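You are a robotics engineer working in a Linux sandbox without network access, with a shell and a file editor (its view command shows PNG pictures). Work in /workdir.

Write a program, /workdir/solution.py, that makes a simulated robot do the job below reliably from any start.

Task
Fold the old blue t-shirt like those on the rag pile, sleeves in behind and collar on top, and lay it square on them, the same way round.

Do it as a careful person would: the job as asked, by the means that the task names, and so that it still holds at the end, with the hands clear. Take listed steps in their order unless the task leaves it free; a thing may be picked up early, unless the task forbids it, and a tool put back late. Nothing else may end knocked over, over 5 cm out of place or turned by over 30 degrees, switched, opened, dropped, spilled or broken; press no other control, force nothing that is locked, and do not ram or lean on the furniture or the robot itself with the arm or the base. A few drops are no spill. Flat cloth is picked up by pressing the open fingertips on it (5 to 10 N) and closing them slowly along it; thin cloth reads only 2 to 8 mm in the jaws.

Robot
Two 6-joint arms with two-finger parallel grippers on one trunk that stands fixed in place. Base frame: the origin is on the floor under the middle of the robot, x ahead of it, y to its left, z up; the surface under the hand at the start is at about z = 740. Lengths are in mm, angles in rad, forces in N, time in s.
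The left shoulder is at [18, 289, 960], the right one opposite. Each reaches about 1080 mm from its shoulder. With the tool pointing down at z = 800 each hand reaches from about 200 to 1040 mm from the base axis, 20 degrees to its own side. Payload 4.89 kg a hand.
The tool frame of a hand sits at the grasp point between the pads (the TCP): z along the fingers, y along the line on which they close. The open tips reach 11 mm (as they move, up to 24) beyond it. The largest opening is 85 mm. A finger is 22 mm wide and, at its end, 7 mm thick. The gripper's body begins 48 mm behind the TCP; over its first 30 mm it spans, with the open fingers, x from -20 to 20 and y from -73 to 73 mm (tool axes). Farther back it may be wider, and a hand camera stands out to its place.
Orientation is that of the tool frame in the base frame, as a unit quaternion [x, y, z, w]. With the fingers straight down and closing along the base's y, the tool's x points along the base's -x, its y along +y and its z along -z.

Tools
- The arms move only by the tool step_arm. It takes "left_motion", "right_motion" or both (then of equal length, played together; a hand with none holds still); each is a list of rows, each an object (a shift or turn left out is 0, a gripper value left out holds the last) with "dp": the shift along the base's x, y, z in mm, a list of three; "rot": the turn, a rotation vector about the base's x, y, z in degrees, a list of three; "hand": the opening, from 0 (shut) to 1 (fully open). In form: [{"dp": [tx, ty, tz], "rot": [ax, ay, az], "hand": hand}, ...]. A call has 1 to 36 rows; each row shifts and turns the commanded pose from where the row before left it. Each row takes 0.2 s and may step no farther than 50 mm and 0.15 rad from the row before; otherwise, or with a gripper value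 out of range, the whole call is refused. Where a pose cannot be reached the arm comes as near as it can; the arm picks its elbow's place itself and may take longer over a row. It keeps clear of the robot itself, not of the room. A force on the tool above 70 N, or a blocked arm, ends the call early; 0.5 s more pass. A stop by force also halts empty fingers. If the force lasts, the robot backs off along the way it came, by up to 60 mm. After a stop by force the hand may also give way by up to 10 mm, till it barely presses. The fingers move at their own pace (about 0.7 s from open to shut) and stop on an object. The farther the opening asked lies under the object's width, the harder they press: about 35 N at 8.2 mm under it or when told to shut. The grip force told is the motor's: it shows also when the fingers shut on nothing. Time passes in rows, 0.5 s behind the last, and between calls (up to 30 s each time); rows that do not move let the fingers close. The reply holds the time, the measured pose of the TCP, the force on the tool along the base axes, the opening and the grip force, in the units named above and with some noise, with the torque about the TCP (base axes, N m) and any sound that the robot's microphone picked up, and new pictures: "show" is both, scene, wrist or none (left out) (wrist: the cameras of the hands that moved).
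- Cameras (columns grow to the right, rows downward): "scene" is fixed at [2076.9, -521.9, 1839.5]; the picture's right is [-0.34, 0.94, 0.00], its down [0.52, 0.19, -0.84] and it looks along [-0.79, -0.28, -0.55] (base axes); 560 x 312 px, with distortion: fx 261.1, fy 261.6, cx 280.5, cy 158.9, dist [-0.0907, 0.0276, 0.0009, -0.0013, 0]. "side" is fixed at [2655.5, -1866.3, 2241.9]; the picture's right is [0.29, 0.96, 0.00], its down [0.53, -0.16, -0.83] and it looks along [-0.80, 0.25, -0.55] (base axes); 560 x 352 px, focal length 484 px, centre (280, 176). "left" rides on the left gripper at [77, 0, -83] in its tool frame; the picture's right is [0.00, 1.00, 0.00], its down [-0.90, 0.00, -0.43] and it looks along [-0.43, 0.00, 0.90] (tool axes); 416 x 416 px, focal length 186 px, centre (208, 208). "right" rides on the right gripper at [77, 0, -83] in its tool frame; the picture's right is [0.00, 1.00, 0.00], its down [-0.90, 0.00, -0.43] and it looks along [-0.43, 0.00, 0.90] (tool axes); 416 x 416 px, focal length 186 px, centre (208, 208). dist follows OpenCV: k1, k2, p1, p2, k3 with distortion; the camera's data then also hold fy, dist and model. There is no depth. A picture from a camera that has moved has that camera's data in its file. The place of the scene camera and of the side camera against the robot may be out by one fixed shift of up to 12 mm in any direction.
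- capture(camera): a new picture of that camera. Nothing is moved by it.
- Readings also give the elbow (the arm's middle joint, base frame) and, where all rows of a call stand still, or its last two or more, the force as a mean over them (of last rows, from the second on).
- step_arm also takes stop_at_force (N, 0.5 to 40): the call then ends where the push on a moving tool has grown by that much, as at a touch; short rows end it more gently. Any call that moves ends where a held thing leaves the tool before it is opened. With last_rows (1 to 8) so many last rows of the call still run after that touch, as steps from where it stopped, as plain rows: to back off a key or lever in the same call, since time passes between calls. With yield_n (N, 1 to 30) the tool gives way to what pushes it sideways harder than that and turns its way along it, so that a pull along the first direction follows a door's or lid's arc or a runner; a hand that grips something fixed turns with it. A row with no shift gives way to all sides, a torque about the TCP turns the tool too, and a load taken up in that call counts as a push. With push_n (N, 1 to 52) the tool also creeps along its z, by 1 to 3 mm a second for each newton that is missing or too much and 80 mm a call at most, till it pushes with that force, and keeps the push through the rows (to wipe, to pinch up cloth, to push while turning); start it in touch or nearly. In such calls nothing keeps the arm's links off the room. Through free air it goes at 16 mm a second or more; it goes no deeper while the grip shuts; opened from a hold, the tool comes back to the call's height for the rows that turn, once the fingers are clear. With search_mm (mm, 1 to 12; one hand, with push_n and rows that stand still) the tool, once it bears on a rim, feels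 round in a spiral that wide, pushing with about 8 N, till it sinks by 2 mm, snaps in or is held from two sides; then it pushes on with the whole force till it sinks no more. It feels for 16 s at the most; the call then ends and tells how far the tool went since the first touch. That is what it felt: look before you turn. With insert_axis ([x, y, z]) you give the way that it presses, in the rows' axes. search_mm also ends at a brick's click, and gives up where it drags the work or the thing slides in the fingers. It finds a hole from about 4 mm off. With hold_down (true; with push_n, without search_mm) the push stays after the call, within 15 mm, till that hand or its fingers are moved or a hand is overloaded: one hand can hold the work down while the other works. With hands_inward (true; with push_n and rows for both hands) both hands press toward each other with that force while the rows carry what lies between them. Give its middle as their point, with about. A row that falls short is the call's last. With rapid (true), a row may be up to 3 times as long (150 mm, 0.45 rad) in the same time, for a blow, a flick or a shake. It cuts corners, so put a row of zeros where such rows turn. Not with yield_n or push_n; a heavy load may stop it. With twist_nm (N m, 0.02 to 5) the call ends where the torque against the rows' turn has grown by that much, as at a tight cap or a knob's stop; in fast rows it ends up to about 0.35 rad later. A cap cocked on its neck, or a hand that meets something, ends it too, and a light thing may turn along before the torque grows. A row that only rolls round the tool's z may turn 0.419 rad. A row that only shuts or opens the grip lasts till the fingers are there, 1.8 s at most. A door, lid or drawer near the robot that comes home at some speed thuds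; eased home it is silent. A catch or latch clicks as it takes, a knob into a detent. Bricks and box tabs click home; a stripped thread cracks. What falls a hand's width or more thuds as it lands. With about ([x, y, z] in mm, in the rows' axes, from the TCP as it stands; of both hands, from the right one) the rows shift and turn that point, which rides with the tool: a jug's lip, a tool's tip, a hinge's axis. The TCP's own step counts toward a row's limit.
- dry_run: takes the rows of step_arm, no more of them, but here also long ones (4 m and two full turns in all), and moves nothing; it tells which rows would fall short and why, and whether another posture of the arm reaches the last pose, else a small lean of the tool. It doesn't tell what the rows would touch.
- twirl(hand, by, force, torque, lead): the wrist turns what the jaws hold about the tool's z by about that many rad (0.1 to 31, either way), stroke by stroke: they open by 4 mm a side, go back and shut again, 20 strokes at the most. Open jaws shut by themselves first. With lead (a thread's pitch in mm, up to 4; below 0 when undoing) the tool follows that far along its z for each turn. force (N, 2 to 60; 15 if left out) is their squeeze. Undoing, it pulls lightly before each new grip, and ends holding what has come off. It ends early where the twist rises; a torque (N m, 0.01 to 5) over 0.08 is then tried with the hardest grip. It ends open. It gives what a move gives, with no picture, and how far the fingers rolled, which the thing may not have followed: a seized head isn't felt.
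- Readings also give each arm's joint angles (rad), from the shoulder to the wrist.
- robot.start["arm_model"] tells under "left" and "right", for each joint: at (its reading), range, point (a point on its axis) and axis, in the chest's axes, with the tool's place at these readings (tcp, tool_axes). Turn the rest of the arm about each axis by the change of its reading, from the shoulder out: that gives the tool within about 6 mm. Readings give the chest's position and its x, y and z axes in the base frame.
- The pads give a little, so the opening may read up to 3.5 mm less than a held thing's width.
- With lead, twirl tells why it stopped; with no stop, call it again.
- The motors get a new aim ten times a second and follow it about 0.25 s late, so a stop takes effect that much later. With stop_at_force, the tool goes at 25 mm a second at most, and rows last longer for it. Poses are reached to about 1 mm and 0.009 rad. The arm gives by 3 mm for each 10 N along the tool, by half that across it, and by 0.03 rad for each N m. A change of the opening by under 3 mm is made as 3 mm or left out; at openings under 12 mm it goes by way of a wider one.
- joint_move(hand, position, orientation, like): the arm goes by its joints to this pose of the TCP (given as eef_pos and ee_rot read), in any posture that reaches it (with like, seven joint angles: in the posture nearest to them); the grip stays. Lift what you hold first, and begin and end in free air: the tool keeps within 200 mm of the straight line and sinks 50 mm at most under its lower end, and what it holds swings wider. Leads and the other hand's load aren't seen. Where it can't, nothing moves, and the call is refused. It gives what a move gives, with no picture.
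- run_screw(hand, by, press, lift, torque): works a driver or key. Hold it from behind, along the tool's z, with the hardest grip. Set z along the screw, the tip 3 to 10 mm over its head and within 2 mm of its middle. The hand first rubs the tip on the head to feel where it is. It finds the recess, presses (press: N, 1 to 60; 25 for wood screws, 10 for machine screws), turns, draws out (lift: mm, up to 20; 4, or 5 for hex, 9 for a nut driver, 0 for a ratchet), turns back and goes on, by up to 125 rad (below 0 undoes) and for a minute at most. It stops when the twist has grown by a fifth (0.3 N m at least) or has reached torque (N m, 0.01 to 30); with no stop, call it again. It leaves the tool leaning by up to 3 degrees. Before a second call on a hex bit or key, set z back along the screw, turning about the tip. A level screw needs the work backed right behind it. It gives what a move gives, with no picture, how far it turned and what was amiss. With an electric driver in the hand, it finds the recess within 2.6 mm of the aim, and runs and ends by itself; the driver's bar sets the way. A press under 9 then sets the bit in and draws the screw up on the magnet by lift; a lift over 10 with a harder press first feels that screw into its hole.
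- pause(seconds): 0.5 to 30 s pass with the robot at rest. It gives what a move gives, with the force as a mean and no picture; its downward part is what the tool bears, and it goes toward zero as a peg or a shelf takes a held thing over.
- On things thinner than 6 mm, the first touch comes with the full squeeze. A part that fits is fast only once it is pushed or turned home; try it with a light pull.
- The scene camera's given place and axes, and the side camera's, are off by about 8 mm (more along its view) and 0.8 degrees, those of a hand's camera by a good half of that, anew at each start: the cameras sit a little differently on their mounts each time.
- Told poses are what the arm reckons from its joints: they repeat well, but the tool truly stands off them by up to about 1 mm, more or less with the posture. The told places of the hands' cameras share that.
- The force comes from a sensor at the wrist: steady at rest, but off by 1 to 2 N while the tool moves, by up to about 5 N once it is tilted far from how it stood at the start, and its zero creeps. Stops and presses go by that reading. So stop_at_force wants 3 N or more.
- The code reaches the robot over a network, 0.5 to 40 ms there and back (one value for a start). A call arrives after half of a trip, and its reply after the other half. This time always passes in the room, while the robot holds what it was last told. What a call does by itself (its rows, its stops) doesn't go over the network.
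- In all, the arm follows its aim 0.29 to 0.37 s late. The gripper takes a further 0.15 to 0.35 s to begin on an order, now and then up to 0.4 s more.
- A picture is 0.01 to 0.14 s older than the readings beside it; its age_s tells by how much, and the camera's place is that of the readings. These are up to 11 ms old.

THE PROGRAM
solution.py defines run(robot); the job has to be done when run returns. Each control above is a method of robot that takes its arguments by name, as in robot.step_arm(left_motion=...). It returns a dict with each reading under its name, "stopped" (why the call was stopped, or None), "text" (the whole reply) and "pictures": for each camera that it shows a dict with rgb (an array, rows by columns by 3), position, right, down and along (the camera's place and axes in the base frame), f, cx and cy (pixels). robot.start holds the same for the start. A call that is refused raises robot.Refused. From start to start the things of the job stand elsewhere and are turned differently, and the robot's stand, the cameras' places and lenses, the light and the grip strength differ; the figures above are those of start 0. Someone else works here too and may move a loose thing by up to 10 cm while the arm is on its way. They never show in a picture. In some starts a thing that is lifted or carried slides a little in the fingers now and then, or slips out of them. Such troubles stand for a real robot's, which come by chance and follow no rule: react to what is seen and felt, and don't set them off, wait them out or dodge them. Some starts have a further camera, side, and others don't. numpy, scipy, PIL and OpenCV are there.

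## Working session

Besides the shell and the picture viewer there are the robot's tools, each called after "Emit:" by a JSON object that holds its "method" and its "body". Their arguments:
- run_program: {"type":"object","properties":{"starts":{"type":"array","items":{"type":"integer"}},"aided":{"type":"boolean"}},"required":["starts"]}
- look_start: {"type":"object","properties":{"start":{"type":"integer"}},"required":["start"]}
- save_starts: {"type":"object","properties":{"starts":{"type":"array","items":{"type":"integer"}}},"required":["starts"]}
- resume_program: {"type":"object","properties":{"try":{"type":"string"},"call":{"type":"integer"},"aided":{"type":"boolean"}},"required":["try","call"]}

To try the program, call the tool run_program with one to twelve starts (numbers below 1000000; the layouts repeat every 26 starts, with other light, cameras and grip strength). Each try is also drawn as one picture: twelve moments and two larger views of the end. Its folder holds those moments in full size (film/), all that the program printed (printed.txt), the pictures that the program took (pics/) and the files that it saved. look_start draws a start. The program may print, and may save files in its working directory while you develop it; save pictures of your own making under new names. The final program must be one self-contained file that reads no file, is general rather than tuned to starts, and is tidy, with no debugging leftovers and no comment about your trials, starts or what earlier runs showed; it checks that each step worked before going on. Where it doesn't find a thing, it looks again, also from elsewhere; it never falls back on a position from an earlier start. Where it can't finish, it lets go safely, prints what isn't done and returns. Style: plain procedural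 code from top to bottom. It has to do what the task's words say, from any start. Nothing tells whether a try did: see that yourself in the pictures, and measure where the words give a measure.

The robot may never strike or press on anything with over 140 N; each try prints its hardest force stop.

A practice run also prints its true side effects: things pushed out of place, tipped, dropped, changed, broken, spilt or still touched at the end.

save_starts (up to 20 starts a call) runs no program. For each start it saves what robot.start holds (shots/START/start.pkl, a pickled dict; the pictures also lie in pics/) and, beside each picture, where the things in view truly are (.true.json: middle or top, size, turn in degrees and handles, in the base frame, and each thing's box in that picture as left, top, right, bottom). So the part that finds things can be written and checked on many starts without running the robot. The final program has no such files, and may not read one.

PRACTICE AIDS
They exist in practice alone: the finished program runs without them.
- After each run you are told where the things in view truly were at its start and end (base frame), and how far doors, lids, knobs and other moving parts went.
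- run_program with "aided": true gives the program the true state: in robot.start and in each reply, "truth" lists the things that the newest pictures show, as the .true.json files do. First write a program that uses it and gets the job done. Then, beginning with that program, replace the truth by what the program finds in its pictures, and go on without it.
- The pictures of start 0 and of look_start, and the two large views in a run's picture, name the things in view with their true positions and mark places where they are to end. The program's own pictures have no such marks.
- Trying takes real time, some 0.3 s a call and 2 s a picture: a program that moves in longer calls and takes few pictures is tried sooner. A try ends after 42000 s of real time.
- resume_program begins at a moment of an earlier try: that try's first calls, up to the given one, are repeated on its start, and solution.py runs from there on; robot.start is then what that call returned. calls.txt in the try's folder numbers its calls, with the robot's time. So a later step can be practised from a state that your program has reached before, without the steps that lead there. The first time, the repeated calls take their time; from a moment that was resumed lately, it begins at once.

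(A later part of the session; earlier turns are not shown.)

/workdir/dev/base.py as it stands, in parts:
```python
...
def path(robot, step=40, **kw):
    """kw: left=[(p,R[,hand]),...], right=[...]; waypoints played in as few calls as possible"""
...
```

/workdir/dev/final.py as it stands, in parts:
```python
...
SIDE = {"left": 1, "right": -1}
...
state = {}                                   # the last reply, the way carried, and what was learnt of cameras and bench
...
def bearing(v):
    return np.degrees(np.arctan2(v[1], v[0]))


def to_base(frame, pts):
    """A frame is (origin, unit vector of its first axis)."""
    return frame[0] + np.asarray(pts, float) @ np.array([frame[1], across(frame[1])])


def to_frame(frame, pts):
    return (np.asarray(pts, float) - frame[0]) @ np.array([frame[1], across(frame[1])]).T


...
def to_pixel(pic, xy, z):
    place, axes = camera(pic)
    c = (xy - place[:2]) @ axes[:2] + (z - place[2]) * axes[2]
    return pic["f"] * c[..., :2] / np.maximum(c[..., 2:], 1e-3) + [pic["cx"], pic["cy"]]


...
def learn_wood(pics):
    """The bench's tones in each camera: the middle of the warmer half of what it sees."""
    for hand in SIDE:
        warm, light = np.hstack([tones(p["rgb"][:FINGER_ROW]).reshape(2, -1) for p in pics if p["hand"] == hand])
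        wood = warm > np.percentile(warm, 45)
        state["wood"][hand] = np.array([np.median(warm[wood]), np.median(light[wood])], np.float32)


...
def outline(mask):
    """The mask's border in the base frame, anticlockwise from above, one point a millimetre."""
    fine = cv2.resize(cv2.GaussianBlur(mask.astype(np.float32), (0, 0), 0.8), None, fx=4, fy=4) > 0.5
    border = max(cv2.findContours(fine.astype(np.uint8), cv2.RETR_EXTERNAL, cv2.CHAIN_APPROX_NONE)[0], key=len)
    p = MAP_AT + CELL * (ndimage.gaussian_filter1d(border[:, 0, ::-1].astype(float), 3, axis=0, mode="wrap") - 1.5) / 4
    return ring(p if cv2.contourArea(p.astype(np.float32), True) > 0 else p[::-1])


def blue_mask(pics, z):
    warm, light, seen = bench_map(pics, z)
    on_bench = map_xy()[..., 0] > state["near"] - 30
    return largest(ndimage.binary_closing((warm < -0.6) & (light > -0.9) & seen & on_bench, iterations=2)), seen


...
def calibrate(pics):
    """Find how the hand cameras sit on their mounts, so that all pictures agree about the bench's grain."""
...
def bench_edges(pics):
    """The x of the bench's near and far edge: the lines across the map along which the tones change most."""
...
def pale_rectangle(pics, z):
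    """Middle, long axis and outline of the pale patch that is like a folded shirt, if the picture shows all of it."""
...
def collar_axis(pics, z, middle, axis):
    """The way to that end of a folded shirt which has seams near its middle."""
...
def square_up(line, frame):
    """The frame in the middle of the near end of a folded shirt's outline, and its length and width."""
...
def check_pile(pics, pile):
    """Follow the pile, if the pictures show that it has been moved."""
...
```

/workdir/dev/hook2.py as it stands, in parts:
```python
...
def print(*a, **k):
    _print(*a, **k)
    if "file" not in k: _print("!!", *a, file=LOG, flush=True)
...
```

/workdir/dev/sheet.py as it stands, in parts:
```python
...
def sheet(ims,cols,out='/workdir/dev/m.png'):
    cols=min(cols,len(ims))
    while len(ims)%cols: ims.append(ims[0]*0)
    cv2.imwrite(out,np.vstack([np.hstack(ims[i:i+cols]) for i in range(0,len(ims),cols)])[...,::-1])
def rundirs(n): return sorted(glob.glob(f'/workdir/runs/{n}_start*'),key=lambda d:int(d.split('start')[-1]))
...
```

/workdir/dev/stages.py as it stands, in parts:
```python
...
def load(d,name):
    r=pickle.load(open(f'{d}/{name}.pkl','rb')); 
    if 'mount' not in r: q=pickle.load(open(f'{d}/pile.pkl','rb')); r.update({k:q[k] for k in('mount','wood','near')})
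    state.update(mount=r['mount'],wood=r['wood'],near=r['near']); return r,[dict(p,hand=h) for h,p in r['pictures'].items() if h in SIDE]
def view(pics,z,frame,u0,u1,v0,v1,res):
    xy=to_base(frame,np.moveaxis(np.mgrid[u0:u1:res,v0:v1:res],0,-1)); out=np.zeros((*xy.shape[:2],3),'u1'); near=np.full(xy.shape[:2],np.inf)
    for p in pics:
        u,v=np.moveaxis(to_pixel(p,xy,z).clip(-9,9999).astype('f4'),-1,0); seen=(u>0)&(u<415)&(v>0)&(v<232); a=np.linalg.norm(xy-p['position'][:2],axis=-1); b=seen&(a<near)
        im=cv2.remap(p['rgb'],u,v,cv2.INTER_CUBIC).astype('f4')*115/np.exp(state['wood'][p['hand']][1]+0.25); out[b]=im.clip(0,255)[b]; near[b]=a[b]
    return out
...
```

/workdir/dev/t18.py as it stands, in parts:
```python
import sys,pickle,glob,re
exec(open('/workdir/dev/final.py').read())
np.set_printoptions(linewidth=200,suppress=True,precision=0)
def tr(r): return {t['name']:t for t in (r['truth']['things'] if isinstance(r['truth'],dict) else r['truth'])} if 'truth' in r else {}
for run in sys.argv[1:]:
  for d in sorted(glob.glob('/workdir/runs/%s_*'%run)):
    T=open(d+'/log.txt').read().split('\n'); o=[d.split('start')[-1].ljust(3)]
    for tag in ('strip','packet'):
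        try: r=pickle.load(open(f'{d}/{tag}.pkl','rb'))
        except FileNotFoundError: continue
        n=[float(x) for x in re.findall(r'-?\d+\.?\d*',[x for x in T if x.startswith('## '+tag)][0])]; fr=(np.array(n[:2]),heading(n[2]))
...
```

View /workdir/runs/025_start520/film.png

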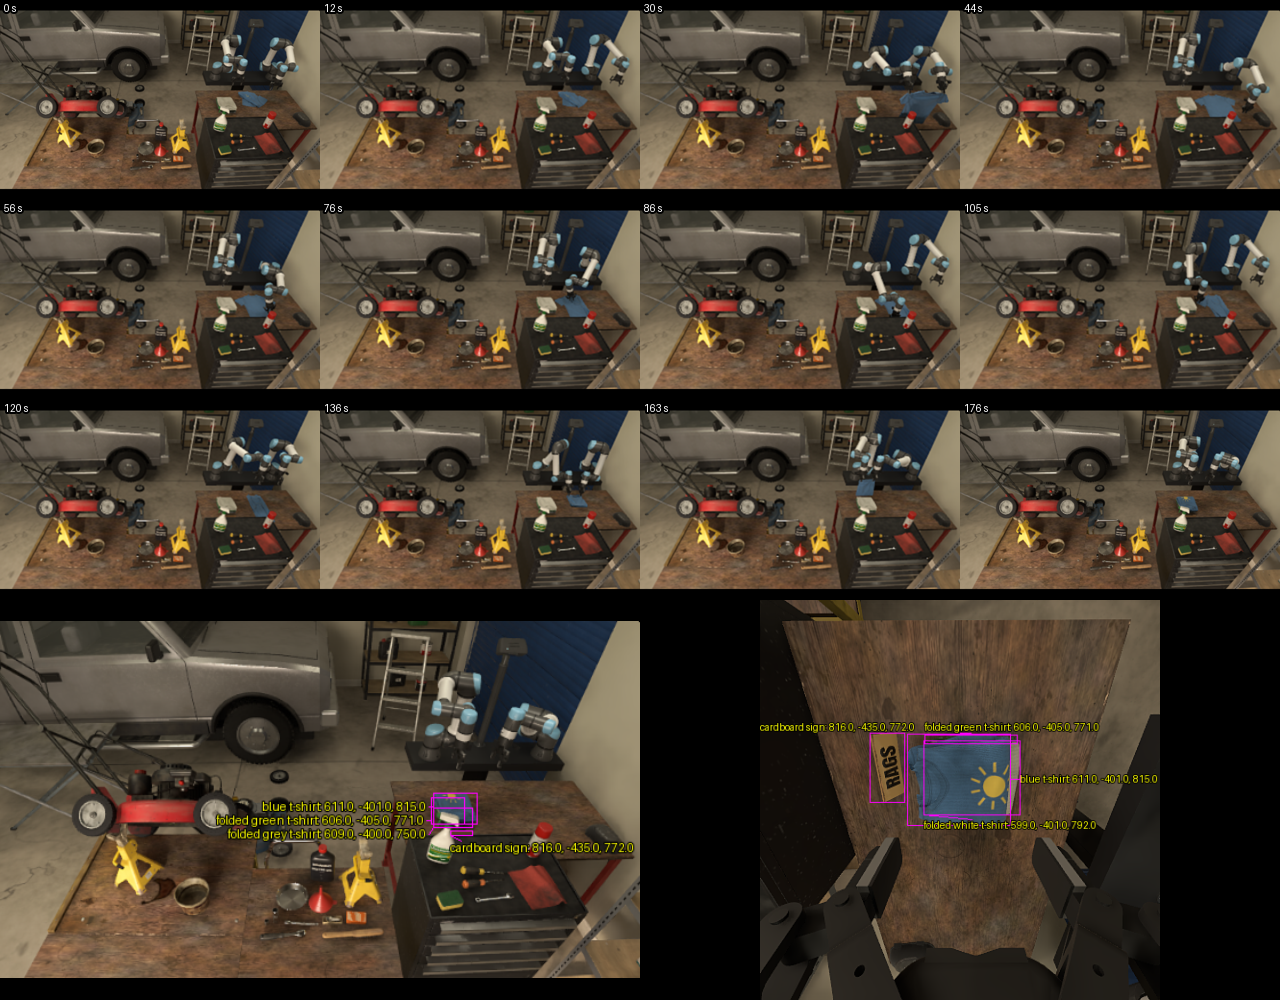

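```bash
cd /workdir && ls runs/025_start520 runs/025_start520/pics runs/025_start520/film; cat dev/stages.py; cat dev/t17.py; cat runs/025_start522/calls.txt | cut -c1-200 | tail -30
```

```text
runs/025_start520:
calls.txt
film
film.png
pics
printed.txt
solution.py

runs/025_start520/film:
00_0s.png
01_12s.png
02_30s.png
03_44s.png
04_56s.png
05_76s.png
06_86s.png
07_105s.png
08_120s.png
09_136s.png
10_163s.png
11_176s.png

runs/025_start520/pics:
000_left.json
000_left.png
000_right.json
000_right.png
000_scene.json
000_scene.png
000_side.json
000_side.png
001_left.json
001_left.png
001_right.json
001_right.png
002_left.json
002_left.png
002_right.json
002_right.png
003_left.json
003_left.png
003_right.json
003_right.png
005_left.json
005_left.png
005_right.json
005_right.png
006_left.json
006_left.png
006_right.json
006_right.png
008_left.json
008_left.png
008_right.json
008_right.png
009_left.json
009_left.png
009_right.json
009_right.png
022_left.json
022_left.png
022_right.json
022_right.png
023_left.json
023_left.png
023_right.json
023_right.png
033_left.json
033_left.png
033_right.json
033_right.png
034_left.json
034_left.png
034_right.json
034_right.png
044_left.json
044_left.png
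044_right.json
044_right.png
046_left.json
046_left.png
046_right.json
046_right.png
055_left.json
055_left.png
055_right.json
055_right.png
057_left.json
057_left.png
057_right.json
057_right.png
066_left.json
066_left.png
066_right.json
066_right.png
068_left.json
068_left.png
068_right.json
068_right.png
078_left.json
078_left.png
078_right.json
078_right.png
079_left.json
079_left.png
079_right.json
079_right.png
081_left.json
081_left.png
081_right.json
081_right.png
082_left.json
082_left.png
082_right.json
082_right.png
088_left.json
088_left.png
088_right.json
088_right.png
096_left.json
096_left.png
096_right.json
096_right.png
import sys; sys.path.insert(0,'/workdir/dev')
from t5 import *
from sheet import rundirs
def load(d,name):
    r=pickle.load(open(f'{d}/{name}.pkl','rb')); 
    if 'mount' not in r: q=pickle.load(open(f'{d}/pile.pkl','rb')); r.update({k:q[k] for k in('mount','wood','near')})
    state.update(mount=r['mount'],wood=r['wood'],near=r['near']); return r,[dict(p,hand=h) for h,p in r['pictures'].items() if h in SIDE]
def view(pics,z,frame,u0,u1,v0,v1,res):
    xy=to_base(frame,np.moveaxis(np.mgrid[u0:u1:res,v0:v1:res],0,-1)); out=np.zeros((*xy.shape[:2],3),'u1'); near=np.full(xy.shape[:2],np.inf)
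    for p in pics:
        u,v=np.moveaxis(to_pixel(p,xy,z).clip(-9,9999).astype('f4'),-1,0); seen=(u>0)&(u<415)&(v>0)&(v<232); a=np.linalg.norm(xy-p['position'][:2],axis=-1); b=seen&(a<near)
        im=cv2.remap(p['rgb'],u,v,cv2.INTER_CUBIC).astype('f4')*115/np.exp(state['wood'][p['hand']][1]+0.25); out[b]=im.clip(0,255)[b]; near[b]=a[b]
    return out
def tr(r): return {t['name']:t for t in (r['truth']['things'] if isinstance(r['truth'],dict) else r['truth'])} if 'truth' in r else {}
if __name__=='__main__':
    rows=[]; res=float(sys.argv[2]) if len(sys.argv)>2 else 1.5
    for d in rundirs(sys.argv[1]):
        if len(sys.argv)>3 and d.split('start')[-1] not in sys.argv[3].split(','): continue
        row=[]; H=len(np.arange(-30,510,res))
        for name,z,box in(('flat',743,(-30,510,-290,290)),('strip',748,(-30,510,-170,170)),('packet',755,(-30,510,-170,170)),('final',815,(-270,270,-190,190))):
            try:
                r,pics=load(d,name); l=[x for x in open(d+'/log.txt') if x.startswith('## '+('pile' if name=='final' else 'flat'))][0]
                import re; n=[float(x) for x in re.findall(r'-?\d+\.?\d*',l)]; fr=(np.array(n[:2]),heading(n[2])); im=view(pics,z,fr,*box,res)
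                u0,v0=box[0],box[2]; hw=(122,107) if name=='final' else None
                if hw: cv2.rectangle(im,(int((-hw[1]-v0)/res),int((-hw[0]-u0)/res)),(int((hw[1]-v0)/res),int((hw[0]-u0)/res)),(255,80,80),1)
                cv2.putText(im,f"top{tr(r).get('blue t-shirt',{}).get('top_z','')}",(3,H-5),0,0.45,(255,255,0),1)
            except (FileNotFoundError,IndexError): im=np.zeros((H,len(np.arange(box[2],box[3],res)),3),'u1')
            row.append(im)
        im=np.hstack(row); cv2.putText(im,d.split('start')[-1],(3,13),0,0.5,(255,255,0),1); rows.append(im)
    sheet(rows,2 if len(rows)>3 else 1)
import sys; sys.path.insert(0,'/workdir/dev')
from stages import *
import re
np.set_printoptions(linewidth=200,suppress=True,precision=0)
ims=[]
for d in rundirs(sys.argv[1]):
    L=open(d+'/log.txt').read().split('\n')
    i=[k for k,l in enumerate(L) if 'turn_onto_pile/let_go' in l]
    if not i: continue
    c=int(L[i[-1]+1].split()[0]); r,pics=load(d,f'c{c:03d}')
    n=[float(x) for x in re.findall(r'-?\d+\.?\d*',[x for x in L if x.startswith('## pile2')][-1][8:])]; fr=(np.array(n[:2]),heading(n[2]))
    row=[]
    for p in pics:
        res=0.75; im=view([p],822,fr,-160,160,-150,150,res)
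        cv2.rectangle(im,(int((150-107.5)/res),int((160-122)/res)),(int((150+107.5)/res),int((160+122)/res)),(255,80,80),1)
        cv2.putText(im,d.split('start')[-1]+p['hand'][0],(3,13),0,0.5,(255,255,0),1); ims.append(im)
    t=tr(r).get('blue t-shirt')
    if t: print(d[-3:],'centre',to_frame(fr,t['centre'][:2]),'corners',*to_frame(fr,np.array(t['corners'])[:,:2]),np.array(t['corners'])[:,2],'neck',to_frame(fr,t['neck'][:2]),'top',t['top_z'])
sheet(ims,4)
43 109.6 s step_arm
44 112.4 s step_arm
45 116.3 s step_arm
46 117.5 s step_arm
47 119.7 s step_arm
48 123.9 s step_arm
49 127.2 s step_arm
50 129.8 s step_arm
51 130.9 s step_arm
52 133.6 s step_arm
53 136.4 s step_arm
54 138.8 s step_arm
55 140.0 s step_arm
56 141.3 s step_arm
57 143.5 s step_arm
58 146.1 s step_arm
59 148.7 s step_arm
60 150.1 s step_arm
61 153.1 s step_arm
62 155.0 s step_arm
63 156.2 s step_arm
64 158.8 s step_arm
65 161.2 s step_arm
66 164.8 s step_arm
67 166.3 s step_arm
68 169.1 s step_arm
69 170.1 s step_arm
70 172.2 s step_arm
71 174.6 s step_arm
72 176.4 s step_arm
```

```bash
cd /workdir && cat dev/t5.py | head -20; cat dev/sheet.py; cat > dev/t19.py <<'EOF'
# viewer for hook-less runs: final views in the pile's frame, with measures
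import sys, glob, json, os; sys.path.insert(0,'/workdir/dev')
from stages import *
from PIL import Image
np.set_printoptions(linewidth=200,suppress=True,precision=0)
def looks(d):
    out={}
    for f in sorted(glob.glob(d+'/pics/*_left.json')+glob.glob(d+'/pics/*_right.json')):
        k,h=os.path.basename(f)[:-5].split('_'); p=json.load(open(f)); p['rgb']=np.array(Image.open(f[:-5]+'.png').convert('RGB')); p['hand']=h
        out.setdefault(int(k),[]).append(p)
    return [out[k] for k in sorted(out)]
def setup(d):
    L=looks(d); state.update(mount={h:np.zeros(6) for h in SIDE},wood={})
    pics=[p for l in L[:4] for p in l]; learn_wood(pics[-4:]); calibrate(pics); state['near'],state['far']=np.add(bench_edges(pics),4)
    return L
def pile_of(two):
    pics=[p for l in two for p in l if p['hand']=='right']; z=792
    m,a,line=pale_rectangle(pics[1:],z); ne,l,w=square_up(line,(m,collar_axis(pics,z,m,a))); return (to_base(ne,[l/2,0]),ne[1]),line
if __name__=='__main__':
    ims=[]
    for d in rundirs(sys.argv[1]):
        L=setup(d); fr,pl=pile_of(L[4:6])
        mask,seen=blue_mask(L[-1],814); line=outline(mask); own=to_frame(fr,line); oth=to_frame(fr,pl)
        u,v=own.T; t=(u-u.min())/np.ptp(u)
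        w=[np.ptp(v[np.abs(t-x)<0.03]) for x in (0.1,0.3,0.5,0.7,0.9)]
        mid=np.abs(v-(v.max()+v.min())/2)<70
        print(d[-3:],'near',round(state['near']),'u',own[:,0].min().round(),own[:,0].max().round(),'v',own[:,1].min().round(),own[:,1].max().round(),'size',np.ptp(own,axis=0),'widths',np.array(w),'pile',oth.min(0),oth.max(0))
        res=0.8
        for p in L[-1]:
            im=view([p],820,fr,-160,160,-150,150,res)
            cv2.rectangle(im,(int((150-107.5)/res),int((160-122)/res)),(int((150+107.5)/res),int((160+122)/res)),(255,80,80),1)
            cv2.putText(im,d.split('start')[-1]+p['hand'][0],(3,13),0,0.5,(255,255,0),1); ims.append(im)
    sheet(ims,4)
EOF
python dev/t19.py 025
```

```text
import sys,pickle,json,glob,time
exec(open('/workdir/dev/p1.py').read())
sys.path.insert(0,'/workdir/dev')
from sheet import sheet
np.set_printoptions(precision=1,suppress=True,linewidth=200)
def reset(): state.update(mount={h:np.zeros(6) for h in SIDE},wood={},near=0)
def loadpics(s): return [dict(pickle.load(open(f'runs/008_start{s}/s{k}.pkl','rb'))['pictures'][h],hand=h) for k in range(4) for h in SIDE]
def truth(s): return {t['name']:t for f in glob.glob(f'shots/{s%26}/pics/*.true.json') for t in json.load(open(f))['things']}
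ST=[1,2,5,6,7,8,9,11,15,18,20,24]
def draw(pics,z,box=(250,900,-600,400),sc=1):
    acc=np.zeros((*MAP_SIZE,3),'u1'); near=np.full(MAP_SIZE,np.inf)
    for p in pics:
        rgb,seen=top_view(p,z); a=np.linalg.norm(map_xy()-p['position'][:2],axis=-1); b=seen&(a<near); acc[b]=rgb[b]; near[b]=a[b]
    return acc
def dot(im,p,c,r=1):
    q=(np.array(p)-MAP_AT)/CELL; cv2.circle(im,(int(round(q[1])),int(round(q[0]))),r,c,-1 if r<3 else 1)
def cut(im,x0,x1,y0,y1): return im[int((x0-150)/2):int((x1-150)/2),int((y0+850)/2):int((y1+850)/2)]
if __name__=='__main__':
  ims=[];L={}
  for s in ST:
import sys,pickle,glob,re,numpy as np,cv2
sys.path.insert(0,'/workdir/dev')
def ortho(pics,z,x0,x1,y0,y1,res):
    X,Y=np.meshgrid(np.arange(x0,x1,res),np.arange(y0,y1,res),indexing='ij'); P=np.stack([X,Y,0*X+z],-1)
    best=np.full(X.shape,-1e9); out=np.zeros((*X.shape,3),'u1')
    for p in pics:
        c=(P-np.array(p['position']))@np.array([p['right'],p['down'],p['along']]).T
        u=(p['f']*c[...,0]/c[...,2]+p['cx']).astype('f4'); v=(p['f']*c[...,1]/c[...,2]+p['cy']).astype('f4')
        ok=(c[...,2]>0)&(u>0)&(u<415)&(v>0)&((v<226)|((abs(u-208)<50)&(v<310)))
        sc=np.where(ok,-np.hypot(X-p['position'][0],Y-p['position'][1]),-1e9)
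        im=cv2.remap(p['rgb'],u,v,cv2.INTER_CUBIC); m=sc>best; out[m]=im[m]; best=np.maximum(best,sc)
    out=np.clip(out*(105/max(out[best>-1e9].mean(),1)),0,255).astype('u1')
    o=out.copy()
    for x in range(int(np.ceil(x0/100))*100,int(x1),100): cv2.line(o,(0,int((x-x0)/res)),(9999,int((x-x0)/res)),(255,255,255),1)
    for y in range(int(np.ceil(y0/100))*100,int(y1),100): cv2.line(o,(int((y-y0)/res),0),(int((y-y0)/res),9999),(255,255,255),1)
    return cv2.addWeighted(out,0.85,o,0.15,0)
def sheet(ims,cols,out='/workdir/dev/m.png'):
    cols=min(cols,len(ims))
    while len(ims)%cols: ims.append(ims[0]*0)
    cv2.imwrite(out,np.vstack([np.hstack(ims[i:i+cols]) for i in range(0,len(ims),cols)])[...,::-1])
def rundirs(n): return sorted(glob.glob(f'/workdir/runs/{n}_start*'),key=lambda d:int(d.split('start')[-1]))
if __name__=='__main__':
    run,names,box,cols=sys.argv[1:5]; z,x0,x1,y0,y1,res=map(float,box.split(',')); ims=[]
    for d in rundirs(run):
        for name in names.split(','):
            try: r=pickle.load(open(f'{d}/{name}.pkl','rb')); im=ortho([p for k,p in r['pictures'].items() if k in('left','right')],z,x0,x1,y0,y1,res)
            except FileNotFoundError: im=np.zeros((len(np.arange(x0,x1,res)),len(np.arange(y0,y1,res)),3),'u1')
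            s=int(d.split('start')[-1]); cv2.putText(im,f'{s} k{s//26} {name}',(3,13),0,0.45,(255,255,0),1); ims.append(im)
    sheet(ims,int(cols))Traceback (most recent call last):
  File "/workdir/dev/t19.py", line 22, in <module>
    L=setup(d); fr,pl=pile_of(L[4:6])
                      ~~~~~~~^^^^^^^^
  File "/workdir/dev/t19.py", line 18, in pile_of
    m,a,line=pale_rectangle(pics[1:],z); ne,l,w=square_up(line,(m,collar_axis(pics,z,m,a))); return (to_base(ne,[l/2,0]),ne[1]),line
             ^^^^^^^^^^^^^^
NameError: name 'pale_rectangle' is not defined
```

View /workdir/dev/m.png

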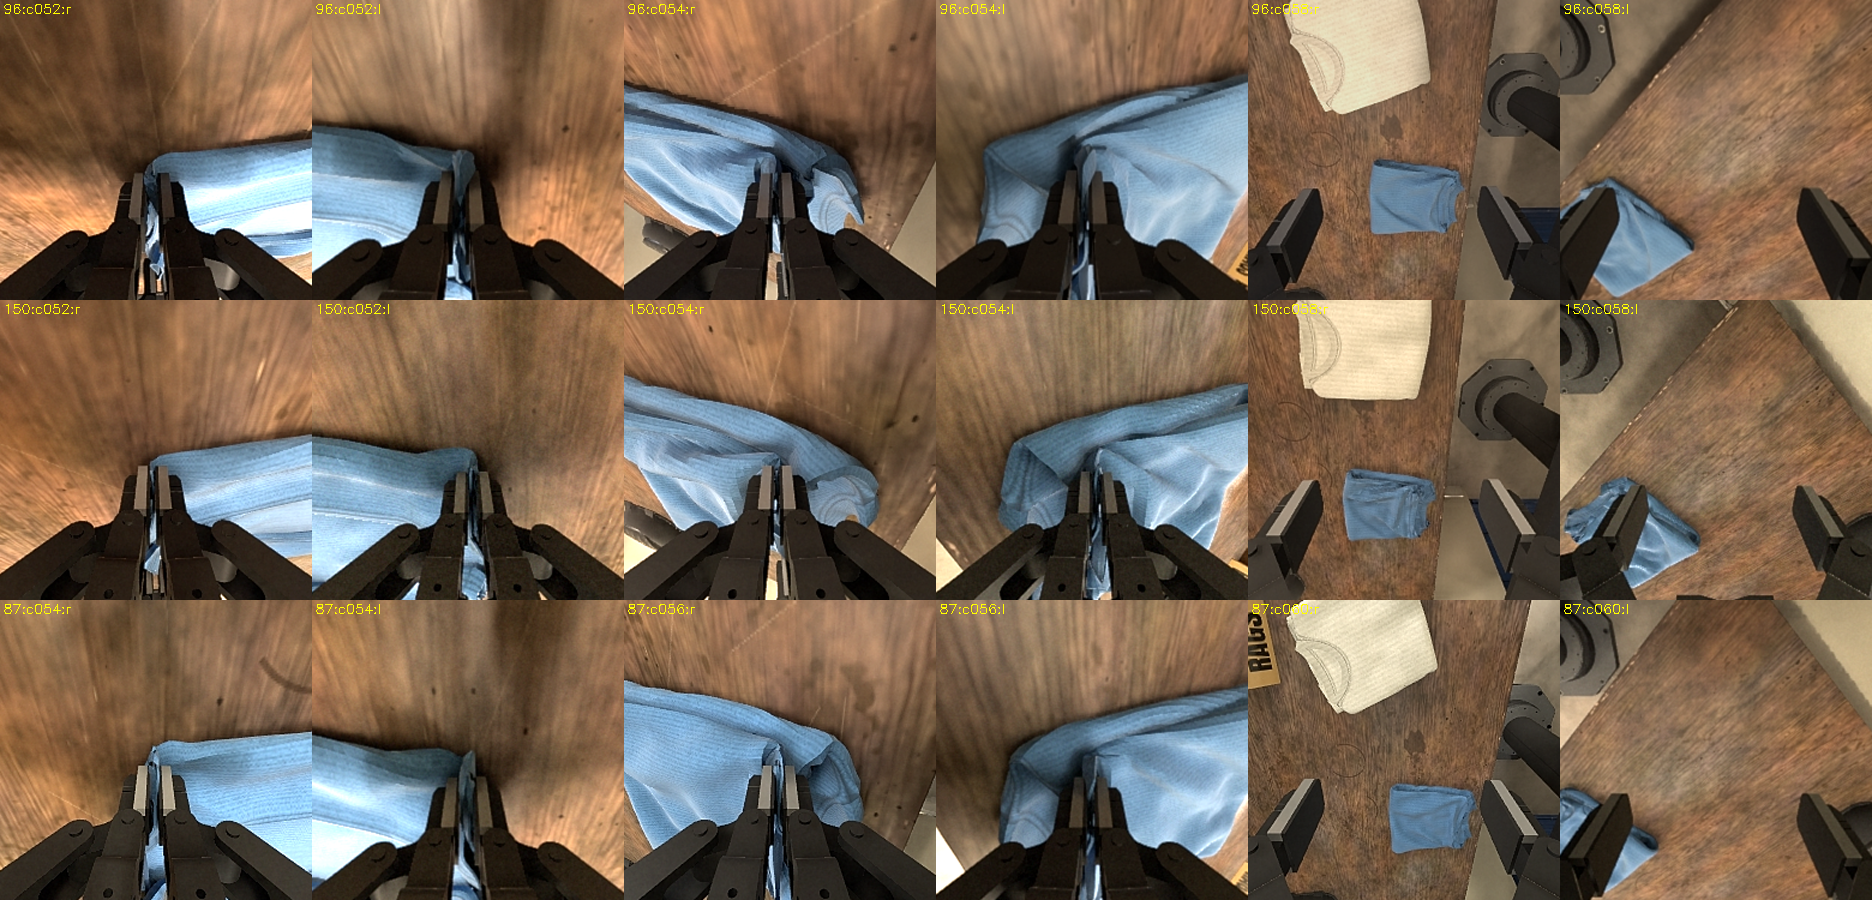

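```bash
cd /workdir && python - <<'EOF'
s=open('dev/t19.py').read()
s=s.replace("from stages import *\n","""exec(open('/workdir/dev/final.py').read())
from sheet import sheet, rundirs
def view(pics,z,frame,u0,u1,v0,v1,res):
    xy=to_base(frame,np.moveaxis(np.mgrid[u0:u1:res,v0:v1:res],0,-1)); out=np.zeros((*xy.shape[:2],3),'u1'); near=np.full(xy.shape[:2],np.inf)
    for p in pics:
        u,v=np.moveaxis(to_pixel(p,xy,z).clip(-9,9999).astype('f4'),-1,0); seen=(u>0)&(u<415)&(v>0)&(v<232); a=np.linalg.norm(xy-p['position'][:2],axis=-1); b=seen&(a<near)
        im=cv2.remap(p['rgb'],u,v,cv2.INTER_CUBIC).astype('f4')*115/np.exp(state['wood'][p['hand']][1]+0.25); out[b]=im.clip(0,255)[b]; near[b]=a[b]
    return out
""")
open('dev/t19.py','w').write(s)
EOF
python dev/t19.py 025
```

```text
520 near 284 u -88.0 140.0 v -114.0 112.0 size [227. 226.] widths [214. 223. 224. 208. 200.] pile [-119. -105.] [119. 105.]
521 near 382 u -123.0 128.0 v -108.0 121.0 size [251. 229.] widths [224. 228. 216. 215. 195.] pile [-118. -105.] [118. 105.]
522 near 236 u -116.0 130.0 v -109.0 108.0 size [246. 217.] widths [206. 216. 216. 210. 201.] pile [-119. -106.] [119. 104.]
523 near 284 u -113.0 123.0 v -113.0 109.0 size [237. 221.] widths [200. 215. 218. 216. 210.] pile [-119. -106.] [119. 106.]
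524 near 284 u -115.0 120.0 v -114.0 120.0 size [235. 234.] widths [229. 232. 224. 218. 216.] pile [-119. -105.] [119. 105.]Traceback (most recent call last):
  File "/workdir/dev/t19.py", line 29, in <module>
    L=setup(d); fr,pl=pile_of(L[4:6])
                      ~~~~~~~^^^^^^^^
  File "/workdir/dev/t19.py", line 25, in pile_of
    m,a,line=pale_rectangle(pics[1:],z); ne,l,w=square_up(line,(m,collar_axis(pics,z,m,a))); return (to_base(ne,[l/2,0]),ne[1]),line
    ^^^^^^^^
TypeError: cannot unpack non-iterable NoneType object
```

View /workdir/dev/m.png

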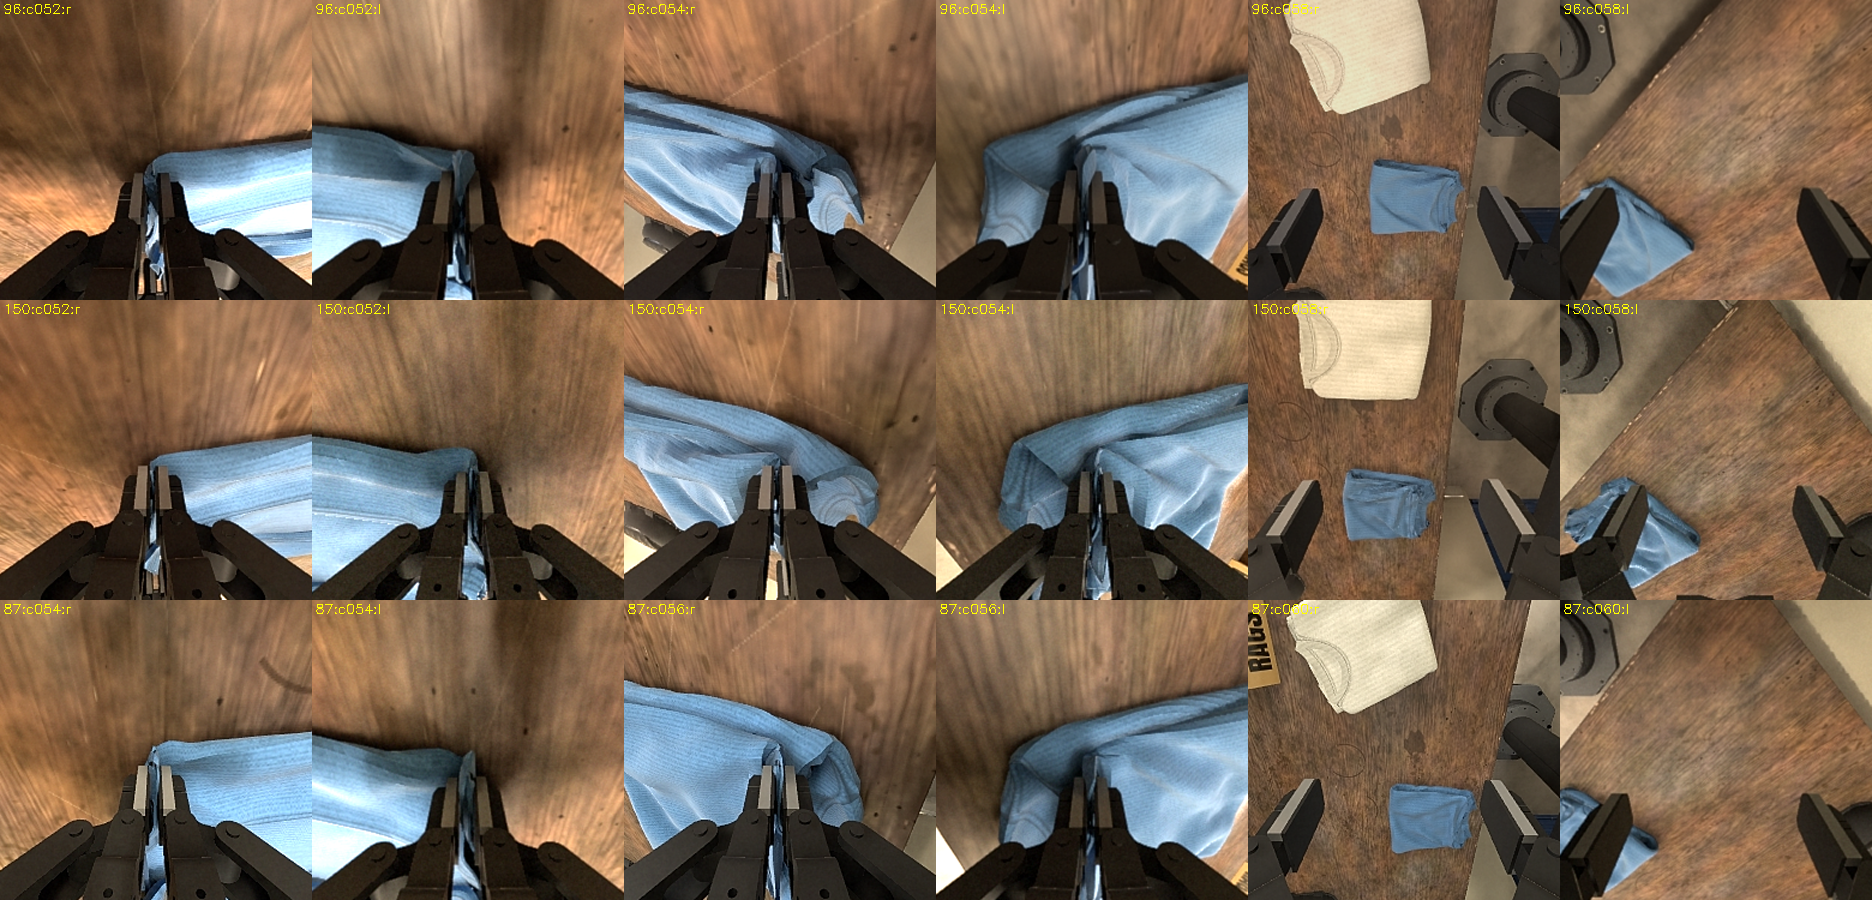

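```bash
cd /workdir && python - <<'EOF'
s=open('dev/t19.py').read()
s=s.replace("""        L=setup(d); fr,pl=pile_of(L[4:6])
""","""        L=setup(d)
        for k in range(4,10):
            try: fr,pl=pile_of(L[k:k+2]); break
            except Exception: pass
""")
open('dev/t19.py','w').write(s)
EOF
python dev/t19.py 025 && cp dev/m.png dev/m1.png
cat > dev/t20.py <<'EOF'
import sys; sys.path.insert(0,'/workdir/dev')
from t19 import *
ims=[]
for d in rundirs(sys.argv[1]):
    L=setup(d)
    for k in range(4,10):
        try: fr,pl=pile_of(L[k:k+2]); break
        except Exception: pass
    pile=dict(frame=fr,line=pl,top=802); pics=L[-2]
    found=pale_rectangle(pics,792); check_pile(pics,pile)
    print(d[-3:],fr[0],round(bearing(fr[1])),'->',pile['frame'][0],round(bearing(pile['frame'][1])),None if found is None else (to_frame(fr,found[2]).min(0),to_frame(fr,found[2]).max(0)))
    im=view(pics,792,fr,-220,220,-200,200,1.3)
    for line,c in((pl,(255,0,0)),)+(((found[2],(0,255,0)),) if found else ()):
        for u,v in to_frame(fr,line[::4]): cv2.circle(im,(int((v+200)/1.3),int((u+220)/1.3)),0,c)
    ims.append(im)
sheet(ims,6)
EOF
python dev/t20.py 025
```

```text
520 near 284 u -88.0 140.0 v -114.0 112.0 size [227. 226.] widths [214. 223. 224. 208. 200.] pile [-119. -105.] [119. 105.]
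521 near 382 u -123.0 128.0 v -108.0 121.0 size [251. 229.] widths [224. 228. 216. 215. 195.] pile [-118. -105.] [118. 105.]
522 near 236 u -116.0 130.0 v -109.0 108.0 size [246. 217.] widths [206. 216. 216. 210. 201.] pile [-119. -106.] [119. 104.]
523 near 284 u -113.0 123.0 v -113.0 109.0 size [237. 221.] widths [200. 215. 218. 216. 210.] pile [-119. -106.] [119. 106.]
524 near 284 u -115.0 120.0 v -114.0 120.0 size [235. 234.] widths [229. 232. 224. 218. 216.] pile [-119. -105.] [119. 105.]
525 near 284 u -112.0 125.0 v -111.0 105.0 size [237. 217.] widths [216. 211. 206. 205. 200.] pile [-118. -106.] [118. 105.]
520 [ 599. -403.] 3 -> [ 617. -402.] 4 (array([ -99., -104.]), array([117., 105.]))
521 [ 612. -367.] -17 -> [ 612. -367.] -17 (array([-105., -106.]), array([119., 107.]))
522 [ 456. -302.] 8 -> [ 456. -302.] 8 (array([-108., -106.]), array([116., 103.]))
523 [ 530. -408.] -3 -> [ 530. -408.] -3 (array([-103., -107.]), array([120., 106.]))
524 [ 533. -422.] 2 -> [ 533. -422.] 2 (array([-100., -104.]), array([119., 106.]))
525 [ 538. -472.] 27 -> [ 538. -472.] 27 (array([-105., -104.]), array([117., 106.]))
```

View /workdir/dev/m1.png

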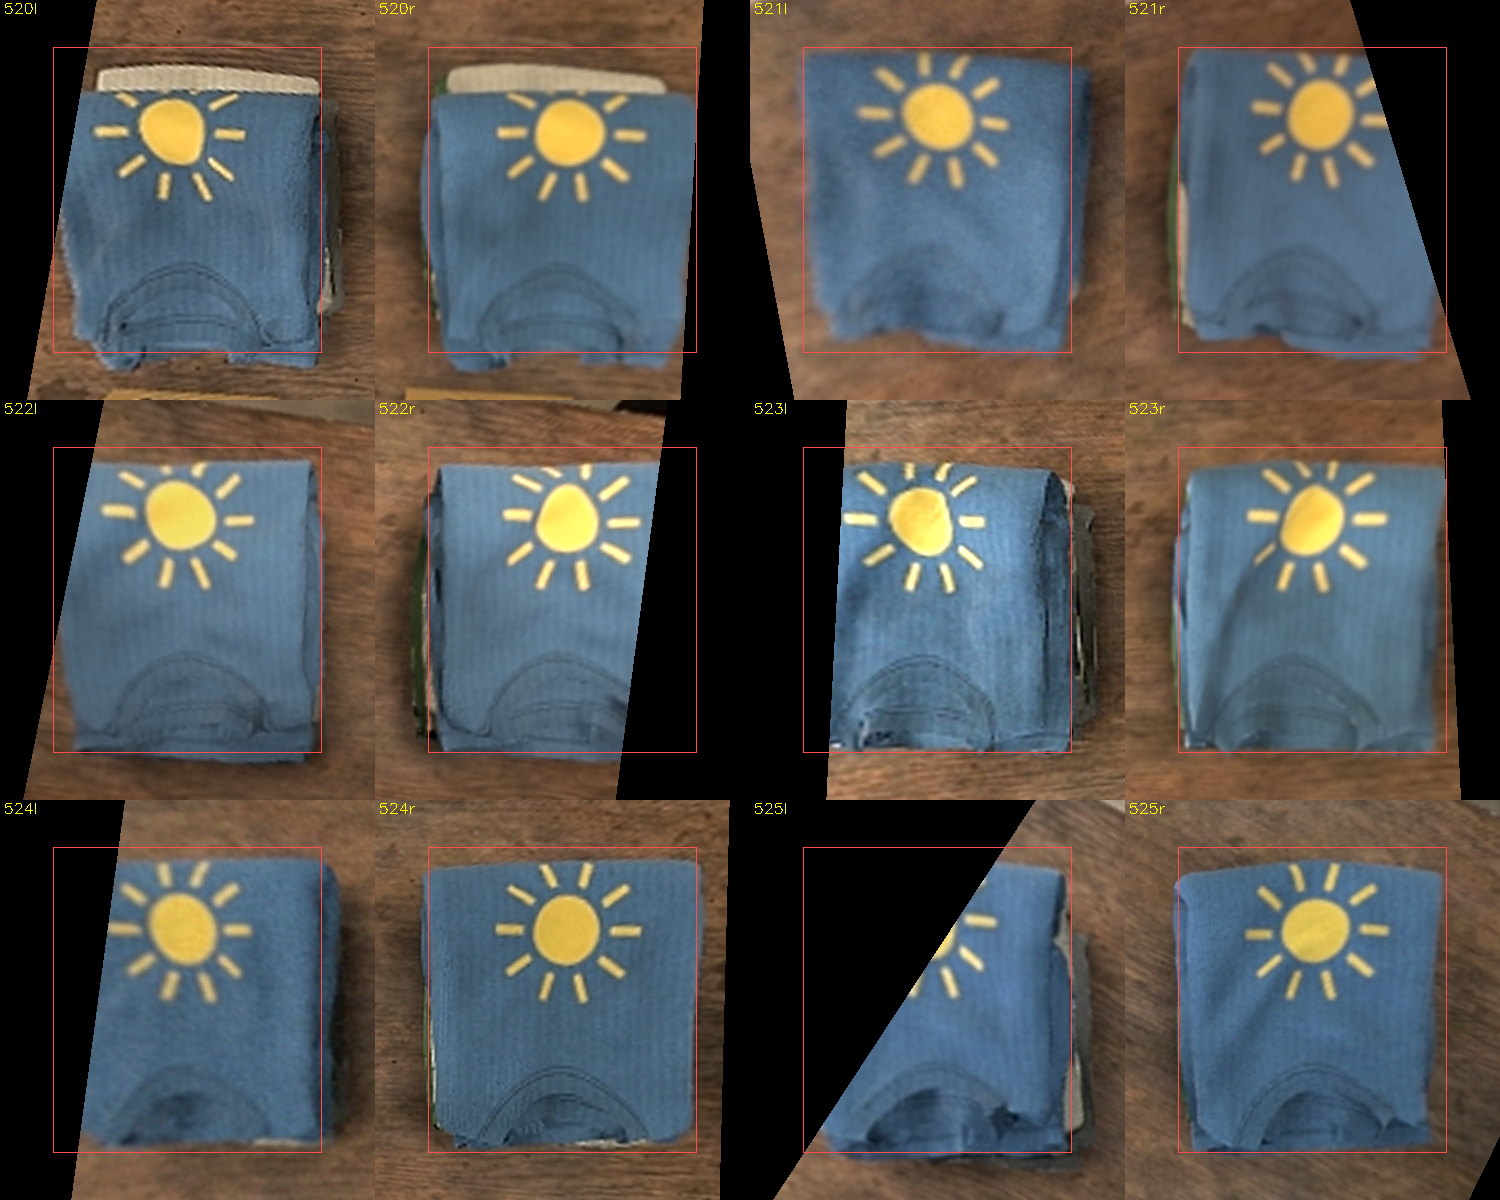

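View /workdir/dev/m.png

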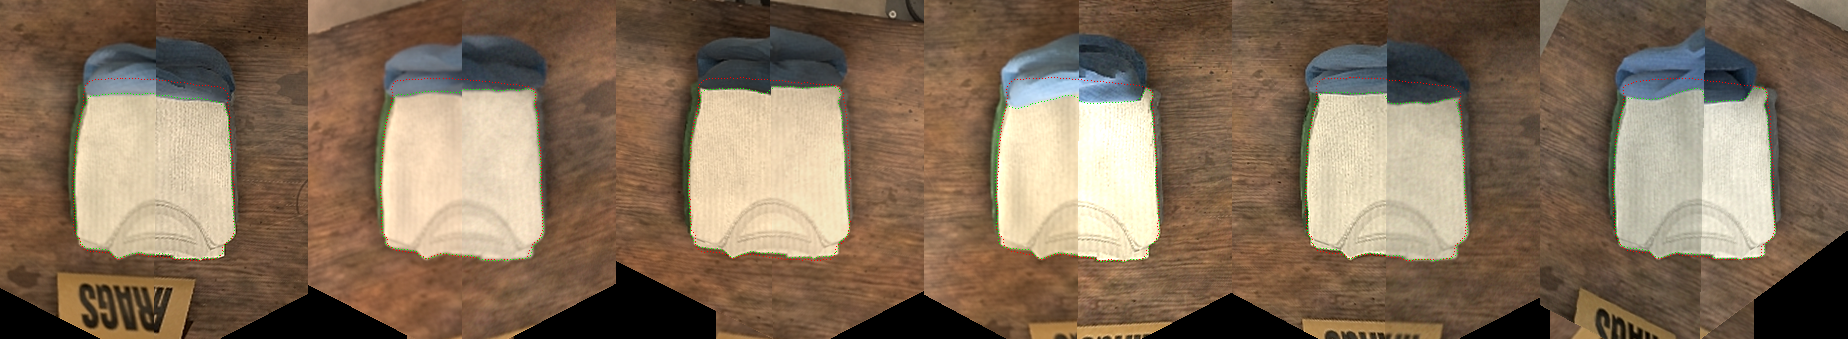

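```bash
cd /workdir && cat > dev/t21.py <<'EOF'
# all overhead looks of a hook-less run
import sys; sys.path.insert(0,'/workdir/dev')
from t19 import *
rows=[]; res=float(sys.argv[2]) if len(sys.argv)>2 else 1.7
for d in rundirs(sys.argv[1]):
    if len(sys.argv)>3 and d.split('start')[-1] not in sys.argv[3].split(','): continue
    L=setup(d)
    over_=[l for l in L[4:] if len(l)==2 and all(p['position'][2]>1150 for p in l) and abs(abs(l[0]['position'][1]-l[1]['position'][1])-374)<40 and abs(l[0]['position'][0]-l[1]['position'][0])<8]
    lines=[outline(blue_mask(l,744)[0]) for l in over_]
    k=[i for i,x in enumerate(lines) if np.ptp(x[:,0])>400 and np.ptp(x[:,1])<330][-1]
    fr,ln,w=square_up(lines[k],(lines[k].mean(0),np.array([1.,0])))
    u,v=to_frame(fr,lines[k]).T
    print(d[-3:],len(over_),'at',fr[0],round(bearing(fr[1])),'len',round(ln),'widths',np.array([np.ptp(v[np.abs(u-a)<8]) for a in range(40,470,40)]),'packet',np.ptp(to_frame(fr,lines[-2]),axis=0))
    row=[view(over_[1],744,fr,-30,510,-290,290,res),view(over_[k],748,fr,-30,510,-150,150,res),view(over_[-2],755,fr,-30,510,-150,150,res)]
    im=np.hstack(row); cv2.putText(im,d.split('start')[-1],(3,13),0,0.5,(255,255,0),1); rows.append(im)
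sheet(rows,2)
EOF
python dev/t21.py 025
```

```text
520 7 at [383.  31.] -3 len 502 widths [191. 193. 200. 202. 206. 210. 211. 209. 208. 210. 206.] packet [502. 212.]
521 7 at [404.  79.] -7 len 497 widths [199. 203. 207. 210. 214. 217. 221. 218. 216. 213. 205.] packet [497. 221.]
522 8 at [387. 161.] -17 len 493 widths [196. 195. 199. 201. 204. 207. 206. 206. 208. 210. 207.] packet [242. 205.]
523 7 at [385.  34.] -3 len 496 widths [190. 191. 192. 196. 204. 207. 207. 207. 208. 211. 208.] packet [496. 212.]
524 7 at [398.  31.] -4 len 486 widths [204. 214. 215. 216. 220. 224. 223. 220. 216. 211. 206.] packet [486. 224.]
525 7 at [400.  25.] -1 len 486 widths [186. 198. 202. 200. 202. 205. 206. 206. 210. 210. 204.] packet [486. 211.]
```

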